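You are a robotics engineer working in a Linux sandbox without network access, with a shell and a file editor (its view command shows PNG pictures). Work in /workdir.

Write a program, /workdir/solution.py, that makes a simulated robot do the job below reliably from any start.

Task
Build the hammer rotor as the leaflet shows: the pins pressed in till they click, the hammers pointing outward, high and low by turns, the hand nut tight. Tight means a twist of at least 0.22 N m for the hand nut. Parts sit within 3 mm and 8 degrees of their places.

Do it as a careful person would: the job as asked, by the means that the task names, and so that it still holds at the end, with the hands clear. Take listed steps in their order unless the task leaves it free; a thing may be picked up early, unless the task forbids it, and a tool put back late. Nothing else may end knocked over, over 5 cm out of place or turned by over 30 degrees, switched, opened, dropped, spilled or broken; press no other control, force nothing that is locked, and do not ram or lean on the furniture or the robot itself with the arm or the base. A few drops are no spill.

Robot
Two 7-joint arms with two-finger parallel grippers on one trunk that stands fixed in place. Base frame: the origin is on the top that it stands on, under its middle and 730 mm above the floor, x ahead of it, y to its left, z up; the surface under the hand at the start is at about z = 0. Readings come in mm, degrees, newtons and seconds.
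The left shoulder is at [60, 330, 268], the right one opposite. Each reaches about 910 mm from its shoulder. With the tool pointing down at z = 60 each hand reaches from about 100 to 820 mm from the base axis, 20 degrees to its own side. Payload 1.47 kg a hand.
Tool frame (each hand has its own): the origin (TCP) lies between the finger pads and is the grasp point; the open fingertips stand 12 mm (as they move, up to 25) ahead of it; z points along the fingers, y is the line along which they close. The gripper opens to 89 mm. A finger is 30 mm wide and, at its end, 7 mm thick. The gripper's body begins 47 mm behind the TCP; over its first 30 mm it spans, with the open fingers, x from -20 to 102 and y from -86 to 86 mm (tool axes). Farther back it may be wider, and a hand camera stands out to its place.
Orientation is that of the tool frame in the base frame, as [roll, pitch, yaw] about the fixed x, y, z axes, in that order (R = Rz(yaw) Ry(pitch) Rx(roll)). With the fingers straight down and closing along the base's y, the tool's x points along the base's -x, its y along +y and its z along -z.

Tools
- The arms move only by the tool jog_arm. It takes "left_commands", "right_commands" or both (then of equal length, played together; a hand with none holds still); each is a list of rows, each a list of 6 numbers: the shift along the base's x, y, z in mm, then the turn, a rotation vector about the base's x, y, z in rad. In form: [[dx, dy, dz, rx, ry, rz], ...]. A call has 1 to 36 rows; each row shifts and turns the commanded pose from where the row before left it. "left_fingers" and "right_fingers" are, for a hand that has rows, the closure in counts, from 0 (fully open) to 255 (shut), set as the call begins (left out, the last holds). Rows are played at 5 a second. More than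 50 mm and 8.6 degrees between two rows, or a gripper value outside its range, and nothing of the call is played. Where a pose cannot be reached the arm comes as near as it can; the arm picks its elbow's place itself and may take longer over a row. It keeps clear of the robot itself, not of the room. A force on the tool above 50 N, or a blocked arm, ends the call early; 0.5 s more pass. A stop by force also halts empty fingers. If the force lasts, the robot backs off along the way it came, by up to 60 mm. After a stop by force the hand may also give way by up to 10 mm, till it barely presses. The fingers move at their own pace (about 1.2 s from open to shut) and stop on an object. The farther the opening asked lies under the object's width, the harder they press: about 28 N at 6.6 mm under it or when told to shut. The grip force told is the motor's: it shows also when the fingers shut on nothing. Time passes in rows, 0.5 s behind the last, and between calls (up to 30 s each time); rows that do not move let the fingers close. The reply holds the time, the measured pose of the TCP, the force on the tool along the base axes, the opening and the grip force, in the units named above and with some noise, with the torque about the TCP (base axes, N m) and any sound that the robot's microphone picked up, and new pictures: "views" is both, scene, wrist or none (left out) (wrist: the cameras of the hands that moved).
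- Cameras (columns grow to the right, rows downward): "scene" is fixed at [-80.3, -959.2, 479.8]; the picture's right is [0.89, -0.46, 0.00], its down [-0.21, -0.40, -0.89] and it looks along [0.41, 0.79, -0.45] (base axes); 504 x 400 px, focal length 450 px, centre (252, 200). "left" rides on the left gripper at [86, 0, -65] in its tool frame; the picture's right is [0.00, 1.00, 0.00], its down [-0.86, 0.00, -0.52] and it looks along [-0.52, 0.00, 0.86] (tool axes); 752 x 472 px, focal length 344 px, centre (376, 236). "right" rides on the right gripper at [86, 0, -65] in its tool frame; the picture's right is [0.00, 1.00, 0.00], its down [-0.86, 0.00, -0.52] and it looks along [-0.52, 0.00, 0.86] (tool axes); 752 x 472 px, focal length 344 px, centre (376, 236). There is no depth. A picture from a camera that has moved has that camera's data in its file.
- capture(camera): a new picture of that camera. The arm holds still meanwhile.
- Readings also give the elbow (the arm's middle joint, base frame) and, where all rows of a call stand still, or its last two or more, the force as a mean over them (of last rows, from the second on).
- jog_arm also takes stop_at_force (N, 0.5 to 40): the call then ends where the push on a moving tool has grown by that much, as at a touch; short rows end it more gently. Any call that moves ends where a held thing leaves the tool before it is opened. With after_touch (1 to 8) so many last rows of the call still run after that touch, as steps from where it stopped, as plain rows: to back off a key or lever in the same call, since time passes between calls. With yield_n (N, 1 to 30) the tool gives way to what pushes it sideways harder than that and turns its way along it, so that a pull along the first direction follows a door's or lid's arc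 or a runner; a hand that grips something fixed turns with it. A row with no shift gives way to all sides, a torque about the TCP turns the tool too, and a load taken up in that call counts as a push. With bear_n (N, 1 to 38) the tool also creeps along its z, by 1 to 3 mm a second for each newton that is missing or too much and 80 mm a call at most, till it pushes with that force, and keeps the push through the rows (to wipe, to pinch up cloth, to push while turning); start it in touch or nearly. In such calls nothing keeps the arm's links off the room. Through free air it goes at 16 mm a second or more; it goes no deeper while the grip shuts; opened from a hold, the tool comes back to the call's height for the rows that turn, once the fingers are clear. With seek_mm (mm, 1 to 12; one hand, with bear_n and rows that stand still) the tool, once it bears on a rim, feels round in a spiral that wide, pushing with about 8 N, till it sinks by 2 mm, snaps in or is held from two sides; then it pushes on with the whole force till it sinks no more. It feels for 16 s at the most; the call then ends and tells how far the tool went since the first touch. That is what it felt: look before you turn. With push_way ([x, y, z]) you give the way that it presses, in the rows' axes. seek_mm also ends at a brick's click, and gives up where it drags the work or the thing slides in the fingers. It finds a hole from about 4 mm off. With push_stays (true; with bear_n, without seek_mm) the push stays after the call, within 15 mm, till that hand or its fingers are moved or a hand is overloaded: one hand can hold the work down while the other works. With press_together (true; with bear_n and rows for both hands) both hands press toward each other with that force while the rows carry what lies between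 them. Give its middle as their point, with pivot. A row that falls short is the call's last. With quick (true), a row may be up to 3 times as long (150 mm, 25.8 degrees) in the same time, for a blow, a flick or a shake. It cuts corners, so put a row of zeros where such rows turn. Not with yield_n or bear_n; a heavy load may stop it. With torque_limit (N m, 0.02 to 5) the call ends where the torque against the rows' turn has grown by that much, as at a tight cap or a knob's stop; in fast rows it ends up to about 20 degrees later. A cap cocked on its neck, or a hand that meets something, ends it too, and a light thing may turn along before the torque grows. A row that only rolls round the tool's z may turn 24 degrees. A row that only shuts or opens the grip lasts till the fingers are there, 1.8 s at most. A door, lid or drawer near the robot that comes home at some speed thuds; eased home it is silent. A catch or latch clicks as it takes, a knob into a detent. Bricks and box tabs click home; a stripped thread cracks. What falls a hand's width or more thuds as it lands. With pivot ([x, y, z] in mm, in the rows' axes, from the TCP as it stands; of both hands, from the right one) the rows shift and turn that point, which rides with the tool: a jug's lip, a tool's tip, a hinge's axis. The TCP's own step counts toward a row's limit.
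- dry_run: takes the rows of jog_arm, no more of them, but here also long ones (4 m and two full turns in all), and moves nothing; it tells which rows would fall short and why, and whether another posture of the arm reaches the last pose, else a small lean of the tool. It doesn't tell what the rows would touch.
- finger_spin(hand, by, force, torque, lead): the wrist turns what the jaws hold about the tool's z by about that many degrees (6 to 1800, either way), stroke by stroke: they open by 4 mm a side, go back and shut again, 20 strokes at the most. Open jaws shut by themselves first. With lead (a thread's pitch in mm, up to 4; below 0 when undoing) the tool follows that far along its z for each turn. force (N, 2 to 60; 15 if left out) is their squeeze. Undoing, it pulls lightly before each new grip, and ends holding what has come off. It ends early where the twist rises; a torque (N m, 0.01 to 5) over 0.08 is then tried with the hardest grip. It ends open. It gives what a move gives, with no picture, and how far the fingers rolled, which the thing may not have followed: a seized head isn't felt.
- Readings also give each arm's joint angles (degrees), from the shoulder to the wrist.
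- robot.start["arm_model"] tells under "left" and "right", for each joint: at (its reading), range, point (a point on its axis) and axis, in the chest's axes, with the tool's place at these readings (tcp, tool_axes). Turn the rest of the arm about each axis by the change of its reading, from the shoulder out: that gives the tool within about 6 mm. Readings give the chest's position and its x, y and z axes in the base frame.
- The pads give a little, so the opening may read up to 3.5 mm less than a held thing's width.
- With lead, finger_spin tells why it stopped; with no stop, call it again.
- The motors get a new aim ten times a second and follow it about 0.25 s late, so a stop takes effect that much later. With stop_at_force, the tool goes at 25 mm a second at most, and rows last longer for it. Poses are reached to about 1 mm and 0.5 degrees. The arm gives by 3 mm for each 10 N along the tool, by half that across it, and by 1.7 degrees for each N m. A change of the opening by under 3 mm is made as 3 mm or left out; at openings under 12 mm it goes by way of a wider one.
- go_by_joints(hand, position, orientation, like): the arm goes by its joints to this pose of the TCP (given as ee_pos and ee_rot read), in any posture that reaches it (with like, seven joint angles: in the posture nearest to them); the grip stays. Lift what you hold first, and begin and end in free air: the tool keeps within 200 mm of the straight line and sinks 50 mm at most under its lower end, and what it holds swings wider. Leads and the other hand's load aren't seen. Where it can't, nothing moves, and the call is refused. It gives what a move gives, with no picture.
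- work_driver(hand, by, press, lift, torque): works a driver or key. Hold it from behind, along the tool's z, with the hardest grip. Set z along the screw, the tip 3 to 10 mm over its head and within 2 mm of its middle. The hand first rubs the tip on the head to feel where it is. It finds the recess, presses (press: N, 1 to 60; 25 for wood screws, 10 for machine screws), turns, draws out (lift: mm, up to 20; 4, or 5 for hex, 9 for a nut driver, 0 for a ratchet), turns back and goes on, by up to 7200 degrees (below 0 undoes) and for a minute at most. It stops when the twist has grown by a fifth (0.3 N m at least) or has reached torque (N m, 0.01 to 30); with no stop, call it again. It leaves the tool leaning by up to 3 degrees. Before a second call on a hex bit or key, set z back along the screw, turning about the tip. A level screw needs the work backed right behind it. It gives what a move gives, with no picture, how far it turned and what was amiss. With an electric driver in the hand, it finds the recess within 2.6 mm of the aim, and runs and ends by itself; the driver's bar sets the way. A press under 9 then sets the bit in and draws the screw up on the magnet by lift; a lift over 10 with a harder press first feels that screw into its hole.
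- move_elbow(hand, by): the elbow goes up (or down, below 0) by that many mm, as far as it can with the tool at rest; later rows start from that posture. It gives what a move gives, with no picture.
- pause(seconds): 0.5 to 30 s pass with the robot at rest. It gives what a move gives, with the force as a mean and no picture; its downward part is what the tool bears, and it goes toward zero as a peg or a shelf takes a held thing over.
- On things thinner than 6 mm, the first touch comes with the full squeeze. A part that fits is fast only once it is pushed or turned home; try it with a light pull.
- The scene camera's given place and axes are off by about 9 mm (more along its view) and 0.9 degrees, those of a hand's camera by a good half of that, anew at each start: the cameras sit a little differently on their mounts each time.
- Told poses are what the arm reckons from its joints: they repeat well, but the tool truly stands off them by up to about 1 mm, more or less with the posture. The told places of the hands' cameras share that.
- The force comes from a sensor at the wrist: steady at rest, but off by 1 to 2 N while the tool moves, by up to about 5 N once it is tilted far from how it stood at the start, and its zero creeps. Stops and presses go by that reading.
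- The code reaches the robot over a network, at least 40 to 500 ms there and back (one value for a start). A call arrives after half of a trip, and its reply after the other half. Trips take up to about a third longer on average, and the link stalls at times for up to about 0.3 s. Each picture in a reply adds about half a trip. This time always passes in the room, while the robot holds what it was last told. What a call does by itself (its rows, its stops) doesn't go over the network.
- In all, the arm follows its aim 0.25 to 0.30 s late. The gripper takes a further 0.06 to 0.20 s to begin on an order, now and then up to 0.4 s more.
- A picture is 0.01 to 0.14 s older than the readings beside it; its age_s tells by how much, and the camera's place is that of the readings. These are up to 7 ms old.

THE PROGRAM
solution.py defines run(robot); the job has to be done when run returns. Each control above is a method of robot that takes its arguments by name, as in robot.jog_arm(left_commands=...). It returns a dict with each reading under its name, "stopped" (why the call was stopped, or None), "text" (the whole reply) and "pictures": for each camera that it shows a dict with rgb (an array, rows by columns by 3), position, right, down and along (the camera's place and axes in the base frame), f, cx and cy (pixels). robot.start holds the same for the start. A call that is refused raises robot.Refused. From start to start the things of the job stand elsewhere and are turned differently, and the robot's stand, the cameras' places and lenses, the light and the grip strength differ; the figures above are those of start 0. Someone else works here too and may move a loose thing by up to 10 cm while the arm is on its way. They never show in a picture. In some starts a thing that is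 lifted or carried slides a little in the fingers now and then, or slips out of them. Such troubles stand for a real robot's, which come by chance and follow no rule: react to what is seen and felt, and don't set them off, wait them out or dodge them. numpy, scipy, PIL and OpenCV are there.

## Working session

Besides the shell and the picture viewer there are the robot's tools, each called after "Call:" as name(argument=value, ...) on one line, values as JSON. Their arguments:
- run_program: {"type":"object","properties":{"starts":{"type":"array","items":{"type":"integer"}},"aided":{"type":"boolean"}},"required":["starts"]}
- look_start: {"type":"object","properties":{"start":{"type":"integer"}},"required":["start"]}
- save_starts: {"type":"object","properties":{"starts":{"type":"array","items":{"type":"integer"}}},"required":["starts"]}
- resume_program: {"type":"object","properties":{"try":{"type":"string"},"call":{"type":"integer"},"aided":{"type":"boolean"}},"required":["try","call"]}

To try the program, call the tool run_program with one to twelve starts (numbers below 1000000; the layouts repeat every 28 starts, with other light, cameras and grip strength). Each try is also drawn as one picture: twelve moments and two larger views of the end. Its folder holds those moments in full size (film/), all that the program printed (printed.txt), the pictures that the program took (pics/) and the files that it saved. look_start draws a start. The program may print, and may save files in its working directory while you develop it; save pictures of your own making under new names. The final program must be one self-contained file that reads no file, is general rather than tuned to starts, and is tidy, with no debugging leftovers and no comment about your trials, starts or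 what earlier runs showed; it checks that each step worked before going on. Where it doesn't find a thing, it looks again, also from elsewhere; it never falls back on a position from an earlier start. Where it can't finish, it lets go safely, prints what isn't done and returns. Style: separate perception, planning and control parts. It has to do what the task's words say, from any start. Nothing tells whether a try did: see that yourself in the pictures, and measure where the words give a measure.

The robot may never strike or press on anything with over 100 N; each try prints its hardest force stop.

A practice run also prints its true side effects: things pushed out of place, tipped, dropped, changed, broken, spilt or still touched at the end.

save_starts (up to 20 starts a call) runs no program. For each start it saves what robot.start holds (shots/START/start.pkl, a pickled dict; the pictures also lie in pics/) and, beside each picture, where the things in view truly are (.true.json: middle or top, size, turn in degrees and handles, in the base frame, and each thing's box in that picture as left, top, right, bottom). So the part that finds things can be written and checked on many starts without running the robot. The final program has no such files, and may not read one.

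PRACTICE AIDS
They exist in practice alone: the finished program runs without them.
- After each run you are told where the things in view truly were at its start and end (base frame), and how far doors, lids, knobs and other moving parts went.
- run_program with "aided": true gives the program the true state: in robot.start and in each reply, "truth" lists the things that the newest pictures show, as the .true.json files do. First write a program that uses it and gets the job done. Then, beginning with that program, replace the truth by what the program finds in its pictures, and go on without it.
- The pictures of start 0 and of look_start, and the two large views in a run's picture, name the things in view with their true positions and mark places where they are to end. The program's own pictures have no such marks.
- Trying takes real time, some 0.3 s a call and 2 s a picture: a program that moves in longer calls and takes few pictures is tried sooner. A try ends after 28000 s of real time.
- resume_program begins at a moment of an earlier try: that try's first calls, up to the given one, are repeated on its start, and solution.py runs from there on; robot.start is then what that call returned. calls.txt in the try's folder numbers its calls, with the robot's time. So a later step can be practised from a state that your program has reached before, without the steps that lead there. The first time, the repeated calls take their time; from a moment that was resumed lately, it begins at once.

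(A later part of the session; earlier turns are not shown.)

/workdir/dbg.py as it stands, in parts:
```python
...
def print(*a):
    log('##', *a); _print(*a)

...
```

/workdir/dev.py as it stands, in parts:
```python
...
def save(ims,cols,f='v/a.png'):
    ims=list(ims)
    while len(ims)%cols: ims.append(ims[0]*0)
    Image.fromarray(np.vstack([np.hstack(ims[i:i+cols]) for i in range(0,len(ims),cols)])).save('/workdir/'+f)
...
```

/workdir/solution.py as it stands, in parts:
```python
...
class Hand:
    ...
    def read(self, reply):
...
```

```bash
cd /workdir && for d in runs/064_start*; do echo "== $d"; cat $d/printed.txt; grep -ci "blocked" $d/calls.txt; done; cat endviews.py; ls runs/064_start405 runs/064_start405/film
```

```text
== runs/064_start405
The hand nut withstood 0.49 N m.
The rotor is built.
0
== runs/064_start406
pin 2: the pin did not come up in the fingers
hand nut: the right arm did not arrive: stopped in row 1 (right hand): the held thing left the tool; the commanded pose is now the measured one
The hand nut withstood 0.31 N m.
The rotor is built.
0
== runs/064_start407
The hand nut withstood 0.31 N m.
The rotor is built.
0
== runs/064_start408
pin 2: the right arm did not arrive: stopped in row 13 (right hand): the held thing left the tool; the commanded pose is now the measured one
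upper spacer 2: the right arm did not arrive: stopped in row 9 (right hand): the held thing left the tool; the commanded pose is now the measured one
The hand nut withstood 0.34 N m.
The rotor is built.
0
== runs/064_start409
The hand nut withstood 0.49 N m.
The rotor is built.
0
== runs/064_start410
The hand nut withstood 0.32 N m.
The rotor is built.
0
== runs/064_start411
The hand nut withstood 0.31 N m.
The rotor is built.
0
== runs/064_start412
upper spacer 2: the fingers closed to 0 mm instead of 20 mm
The hand nut withstood 0.37 N m.
The rotor is built.
0
== runs/064_start413
rotor disc: the left arm did not arrive: stopped in row 1 (left hand): the held thing left the tool; the commanded pose is now the measured one
hand nut: the right arm did not arrive: stopped in row 8 (right hand): the held thing left the tool; the commanded pose is now the measured one
The hand nut withstood 0.42 N m.
The rotor is built.
0
== runs/064_start414
pin 2: it is not to be seen on its seat
upper spacer 4: the right arm did not arrive: stopped in row 5 (right hand): the held thing left the tool; the commanded pose is now the measured one
The hand nut withstood 0.42 N m.
The rotor is built.
0
== runs/064_start415
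upper spacer 3: a short spacer had to be pushed into the open
washer: it does not go onto its seat
The hand nut withstood 0.34 N m.
The rotor is built.
0
== runs/064_start416
The hand nut withstood 0.31 N m.
The rotor is built.
0
import sys, json, glob, numpy as np
from PIL import Image, ImageDraw
hubs={360:(356,-109),361:(483,26),362:(400,-85),363:(386,-142),364:(386,-169),365:(364,-111),366:(406,-124),367:(433,-140),368:(436,-86),369:(336,-294),370:(396,207),371:(340,-48)}
W=Image.new('RGB',(4*380,3*380))
for i,(s,h) in enumerate(hubs.items()):
    js=sorted(glob.glob(f'runs/049_start{s}/pics/*.json'),key=lambda f:int(f.split('/')[-1].split('_')[0]))
    for j in reversed(js):
        if 'scene' in j: continue
        c=json.load(open(j)); d=np.array([*h,60.])-c['position']
        z=d@c['along']; u=c['cx']+c['f']*(d@c['right'])/z; v=c['cy']+c['f']*(d@c['down'])/z
        if z>50 and 80<u<670 and 60<v<410: break
    r=c['f']*105/z
    m=Image.open(j[:-5]+'.png').convert('RGB').crop((int(u-r),int(v-r),int(u+r),int(v+r))).rotate(180).resize((380,380),Image.LANCZOS)
    ImageDraw.Draw(m).text((4,4),f'{s} {j.split("/")[-1]} of {js[-1].split("/")[-1]}',fill=(255,255,0))
    W.paste(m,((i%4)*380,(i//4)*380))
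W.save('v/end049.png')
runs/064_start405:
calls.txt
film
film.png
pics
printed.txt
solution.py

runs/064_start405/film:
00_0s.png
01_37s.png
02_70s.png
03_98s.png
04_158s.png
05_221s.png
06_317s.png
07_441s.png
08_613s.png
09_719s.png
10_842s.png
11_963s.png
```

```bash
cd /workdir; df -h /workdir | tail -1
```

```text
/dev/vda        252G   23G   59G  28% /
```

```bash
cd /workdir && python3 - <<'E'
import re
s=open('endviews.py').read()
s=re.sub(r"hubs=\{.*\}","hubs={405:(444,-95),406:(440,-74),407:(378,-170),408:(350,-272),409:(419,-51),410:(448,-25),411:(410,-101),412:(360,-93),413:(438,174),414:(453,-27),415:(392,-87),416:(356,-108)}",s)
s=s.replace('049','064')
open('endviews.py','w').write(s)
E
python3 endviews.py; cmp solution.py runs/064_start405/solution.py && echo same
```

```text
same
```

View /workdir/v/end064.png

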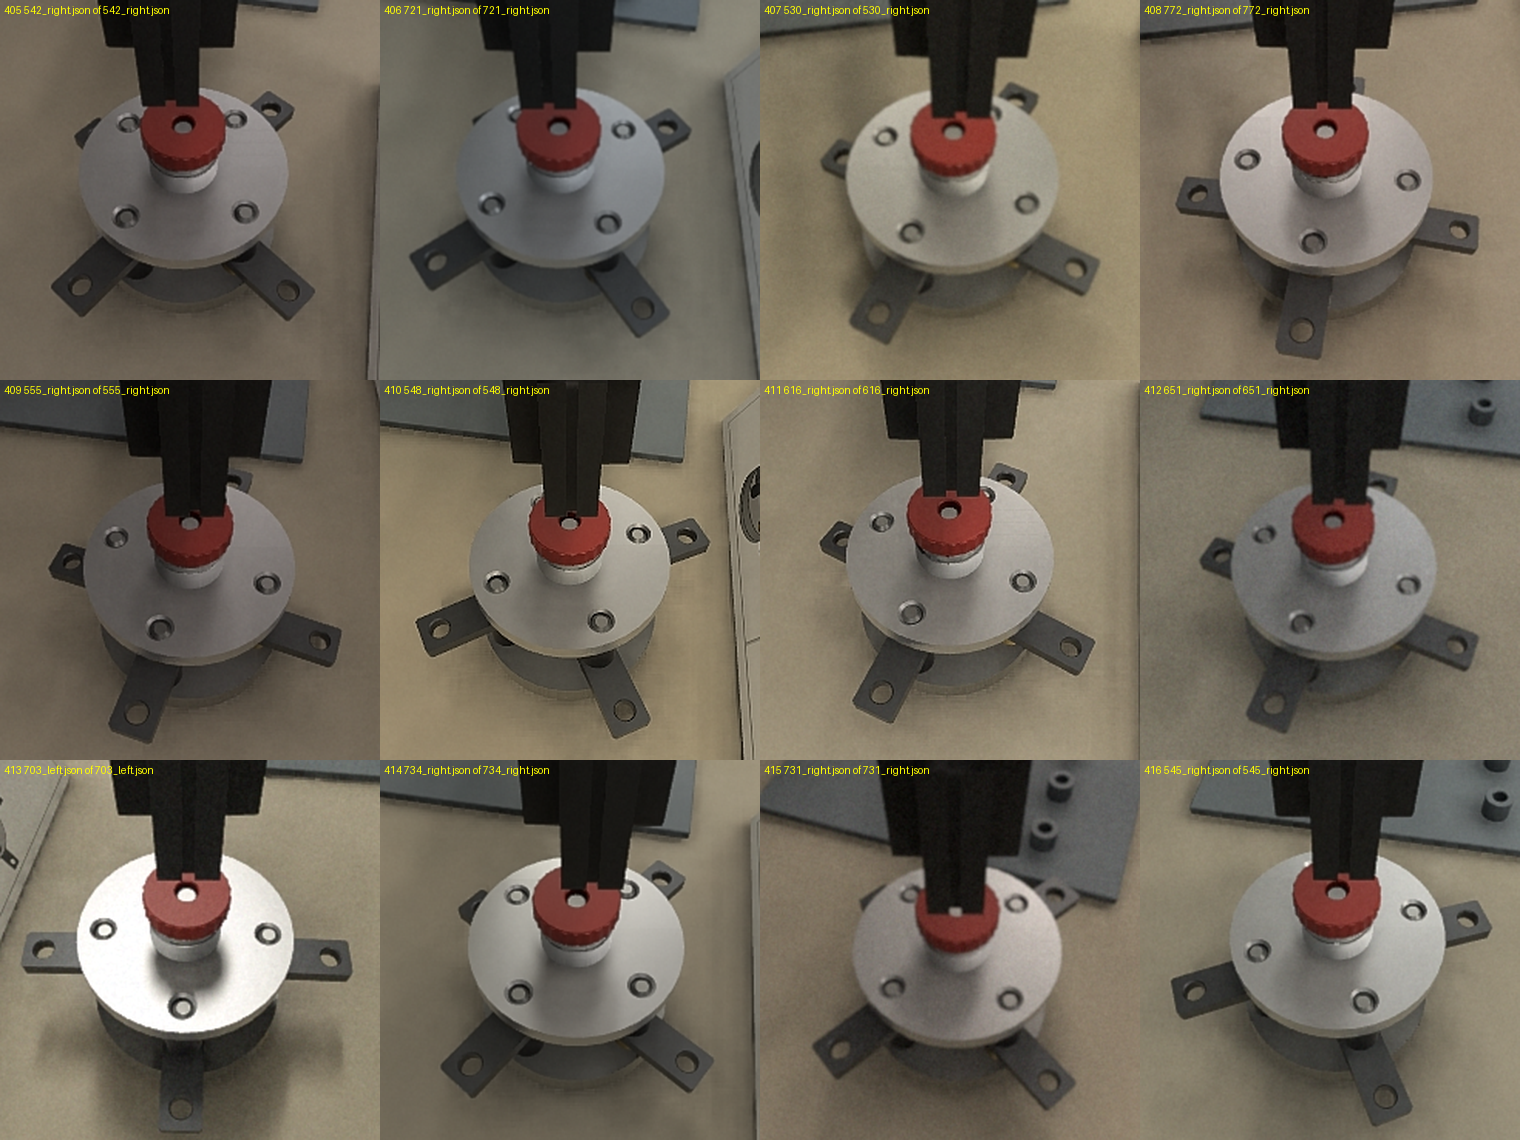

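```bash
cd /workdir && head -5 runs/064_start414/calls.txt | cut -c1-250; for d in runs/064_start*; do echo "$d snap $(grep -ci 'snap\|click' $d/calls.txt) pop $(grep -ci 'pop' $d/calls.txt) thud $(grep -ci thud $d/calls.txt) left $(grep -c 'left the tool' $d/calls.txt)"; done
python3 - <<'E'
import numpy as np
D={405:((444,-95,148),[(393,-64,32,-32),(494,-128,32,145),(476,-45,52,57),(412,-147,52,59)]),
406:((440,-74,45),[(398,-32,32,-43),(483,-116,32,135),(483,-32,52,45),(398,-117,52,45)]),
407:((378,-170,-38),[(332,-133,32,-39),(426,-207,32,142),(417,-124,52,48),(342,-218,52,54)]),
408:((350,-272,-108),[(293,-254,32,-18),(407,-291,32,-20),(369,-215,52,72),(332,-330,52,72)]),
409:((419,-51,-10),[(360,-41,32,-10),(477,-61,32,-9),(429,9,52,80),(409,-111,52,-99)]),
410:((448,-25,123),[(417,26,32,119),(480,-75,32,-57),(499,8,52,33),(398,-58,52,35)]),
411:((410,-101,-108),[(354,-82,32,159),(467,-121,32,-21),(429,-44,52,72),(393,-159,52,-105)]),
412:((360,-93,-103),[(302,-79,32,165),(418,-107,32,-13),(373,-35,52,79),(347,-152,52,79)]),
413:((438,174,98),[(430,233,32,-82),(447,115,32,-81),(498,182,52,7),(378,165,52,9)]),
414:((453,-27,-120),[(401,4,32,149),(504,-57,32,-30),(484,25,52,57),(422,-79,52,60)]),
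415:((392,-87,-131),[(346,-48,32,141),(438,-125,32,-39),(430,-40,52,51),(353,-132,52,51)]),
416:((356,-108,-63),[(330,-55,32,114),(384,-161,32,121),(410,-81,52,27),(302,-136,52,28)])}
for s,(h,hs) in D.items():
    o=[]
    for x,y,z,a in hs:
        az=np.degrees(np.arctan2(y-h[1],x-h[0])); n=h[2]+90*round((az-h[2])/90)
        p=np.array(h[:2])+60*np.array([np.cos(np.radians(n)),np.sin(np.radians(n))])
        o.append((n%360,z,round(float(np.hypot(x-p[0],y-p[1])),1),(a-n+90)%180-90))
    print(s,[t[1:] for t in sorted(o)])
from PIL import Image
import glob
W=Image.new('RGB',(4*400,3*318))
for i,s in enumerate(D):
    m=Image.open(sorted(glob.glob(f'runs/064_start{s}/film/11_*'))[0]).convert('RGB'); 
    W.paste(m.resize((400,318)),((i%4)*400,(i//4)*318))
W.save('v/last064.png'); print(m.size)
E
```

```text
1 1.4 s jog_arm
2 5.0 s go_by_joints
3 6.3 s jog_arm
4 10.2 s go_by_joints
5 10.3 s dry_run
runs/064_start405 snap 0 pop 0 thud 0 left 0
runs/064_start406 snap 0 pop 0 thud 0 left 0
runs/064_start407 snap 0 pop 0 thud 0 left 0
runs/064_start408 snap 0 pop 0 thud 0 left 0
runs/064_start409 snap 0 pop 0 thud 0 left 0
runs/064_start410 snap 0 pop 0 thud 0 left 0
runs/064_start411 snap 0 pop 0 thud 0 left 0
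runs/064_start412 snap 0 pop 0 thud 0 left 0
runs/064_start413 snap 0 pop 0 thud 0 left 0
runs/064_start414 snap 0 pop 0 thud 0 left 0
runs/064_start415 snap 0 pop 0 thud 0 left 0
runs/064_start416 snap 0 pop 0 thud 0 left 0
405 [(52, 0.9, -1), (32, 0.8, 0), (52, 1.1, 1), (32, 1.5, -3)]
406 [(52, 0.7, 0), (32, 0.6, 2), (52, 0.7, 0), (32, 0.7, 0)]
407 [(52, 2.4, -4), (32, 1.3, -1), (52, 1.2, 2), (32, 0.7, 0)]
408 [(52, 0.5, 0), (32, 0.5, 0), (52, 1.1, 0), (32, 0.5, -2)]
409 [(52, 1.0, 0), (32, 0.4, 0), (52, 1.0, 1), (32, 1.2, 1)]
410 [(52, 0.8, 0), (32, 1.8, -4), (52, 0.5, 2), (32, 0.8, 0)]
411 [(52, 0.5, 0), (32, 1.2, -3), (52, 1.8, 3), (32, 1.5, -3)]
412 [(52, 0.7, 2), (32, 0.7, -2), (52, 0.7, 2), (32, 0.7, 0)]
413 [(52, 0.7, -1), (32, 0.5, 0), (52, 0.9, 1), (32, 0.8, 1)]
414 [(52, 1.0, -3), (32, 1.0, -1), (52, 1.0, 0), (32, 1.0, 0)]
415 [(52, 2.2, 2), (32, 0.8, 2), (52, 0.5, 2), (32, 1.5, 2)]
416 [(52, 0.6, 0), (32, 1.3, -3), (52, 0.9, 1), (32, 0.9, 4)]
(640, 400)
```

View /workdir/v/last064.png

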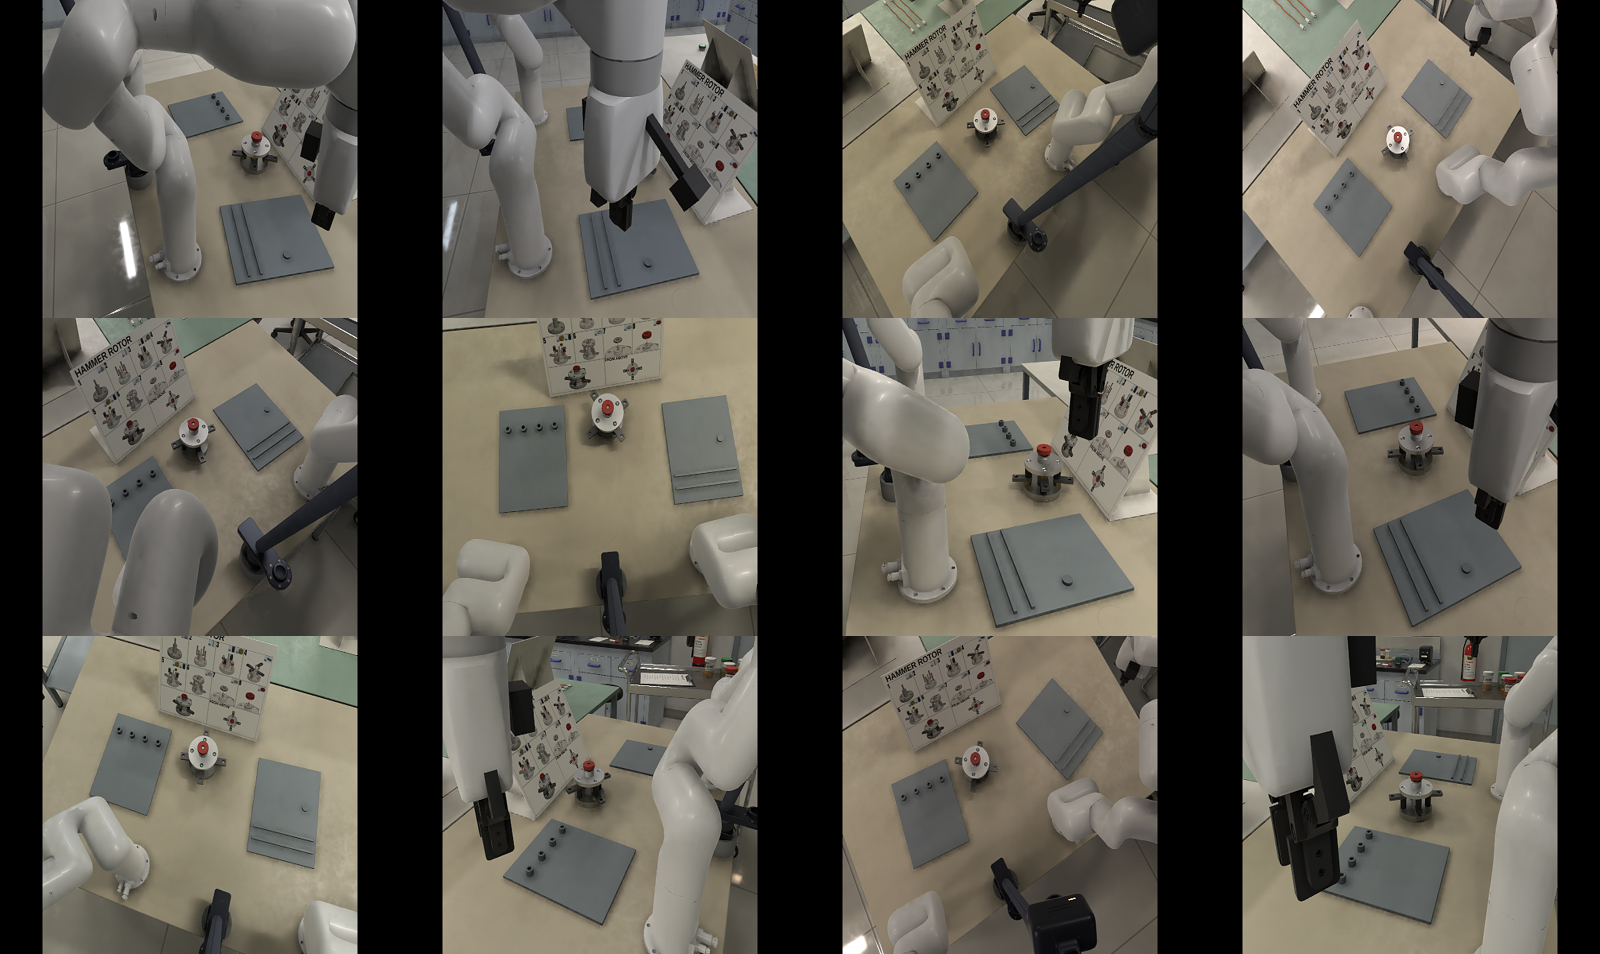

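View /workdir/runs/064_start414/film.png

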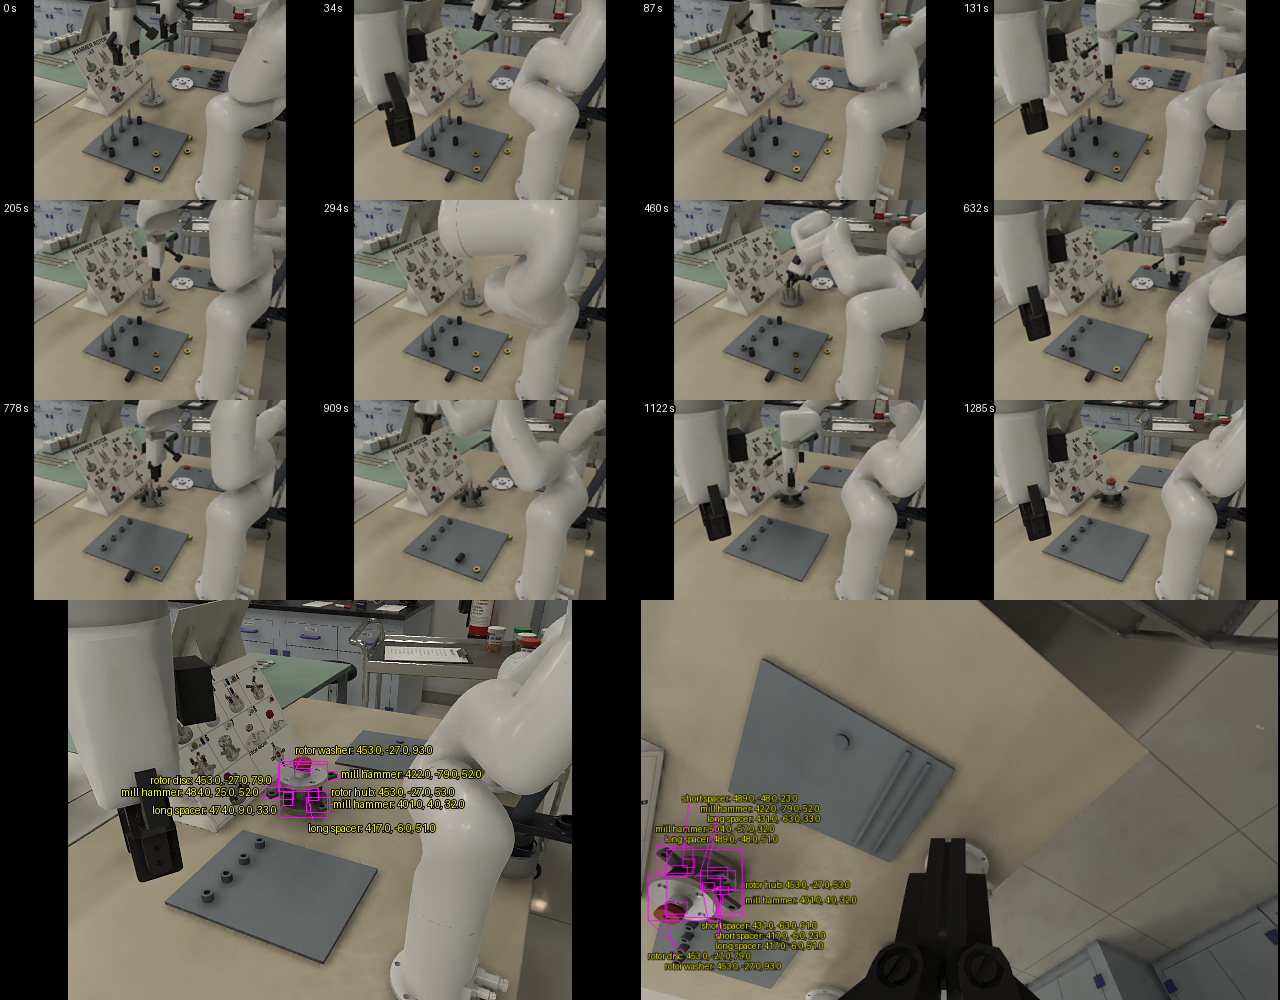

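```bash
cd /workdir && grep -n -i "click\|snap" solution.py; echo ---; grep -n "print(\|open(\|import \|truth\|sleep\|pickle\|imwrite\|\.save" solution.py; echo ---; grep -n -i "start [0-9]\|run [0-9]\|trial\|earlier run\|TODO\|debug" solution.py; python3 lint.py; cmp solution.py runs/064_start416/solution.py && echo "same as tried"
```

```text
333:SNAP_RING = -29.3
344:PIN = Shape("pin", [Cylinder(4.9, SNAP_RING, 32.8), Cylinder(3.3, -35, 35)])
1049:    """How much darker a pin at that pose is where its snap ring sits than on both sides of it."""
1050:    line = along_pin(views, pose, SNAP_RING - 0.5 + np.arange(-3, 3.1, 0.75))
1066:    """The pose of a pin, turned end for end if need be, at which the snap ring shows at its foot."""
1147:    """Fit of a pin that lies near that pose: its sides may merge with its shadow, but its snap ring stands out."""
1153:    turns = (turned(pose, pose.out(SNAP_RING * UP), angle) for angle in np.arange(-6, 6.1, 0.5))
1189:    """Fit, in the tool frame, of the held part. A pin's snap ring tells whether it has moved in the fingers."""
1205:    head, ring, sight = slid.out(PIN.top * UP), slid.out(SNAP_RING * UP), pose.out((SNAP_RING + shift) * UP) - eye
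1983:        self.parked = self.heard_click = False
1996:        self.heard_click |= any(sound in reply["text"].partition("heard:")[2] for sound in ("snap", "click"))
2224:        if not hand.load or hand.heard_click or hand.above(tool) < entry - 3:
2231:    Returns whether it has clicked or rests near enough to that pose.
2234:        return hand.load and not hand.heard_click and hand.above(tool) > height
2236:    hand.heard_click = False
2250:    return hand.heard_click or (hand.above(tool) < enough and bool(hand.stopped or hand.above(tool) > -4.5))
2254:    """Bears on a pin with each force until it clicks; turning it to and fro keeps it from jamming."""
2259:        if not hand.heard_click:
2428:        self.clicked = set()
2553:        """Lowers the load onto its seat and lets go of it there; a pin that does not click is first lined up anew."""
2558:            if is_on and seat.shape is PIN and (hand.load or hand.heard_click):
2560:                is_on = seat in self.clicked or not tries_left
2572:        """Presses on the pin that the hand holds or touches, until it clicks."""
2577:        if hand.heard_click:
2578:            self.clicked.add(seat)
2593:        if seat.shape is PIN and seat not in self.clicked:
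2597:        """Presses with the shut fingertips on a pin that stands in its hole but has not clicked."""
2603:                before, hand.heard_click = self.world.rotor.pose, False
2611:        if seat not in self.clicked:
2612:            raise Mishap("it does not click home")
2717:                + [f"{seat.label} has not clicked" for seat in self.world.mounted
2718:                   if seat.shape is PIN and seat not in self.clicked]
---
7:import itertools
8:import math
9:from contextlib import suppress
10:from dataclasses import dataclass, replace
11:from functools import cache, cached_property
12:from typing import NamedTuple
14:import cv2
15:import numpy as np
16:from scipy.spatial.transform import Rotation
2001:                print(f"Warning: {remark}")
2659:        print(f"The hand nut withstood {twist:.2f} N m.")
2693:                print(f"{label}: {mishap}")
2727:        print("The rotor is built.")
2729:        print(mishap, *job.undone(), sep="\nNot done: ")
---
1253:        (_, pose), _ = max(tried, key=lambda trial: trial[0][0] - min(trial[1], 30) / 400)
1607:                trials = tool.out(tips) - sinks[:, None, None] * UP
1608:                room = np.min([trials[..., 2]] + [floor.distance(trials) for floor in floors], axis=(0, 2))
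1828:            places, trials = itertools.tee(resting_places(world, hand.kinematics, load, width, hand.aim, release, room))
1830:                yield from itertools.islice(filter(can_be_righted, itertools.islice(trials, 0, None, 3)), 4)
undefined set()
unused []
long [] blank3 0 lines 2731
same as tried
```

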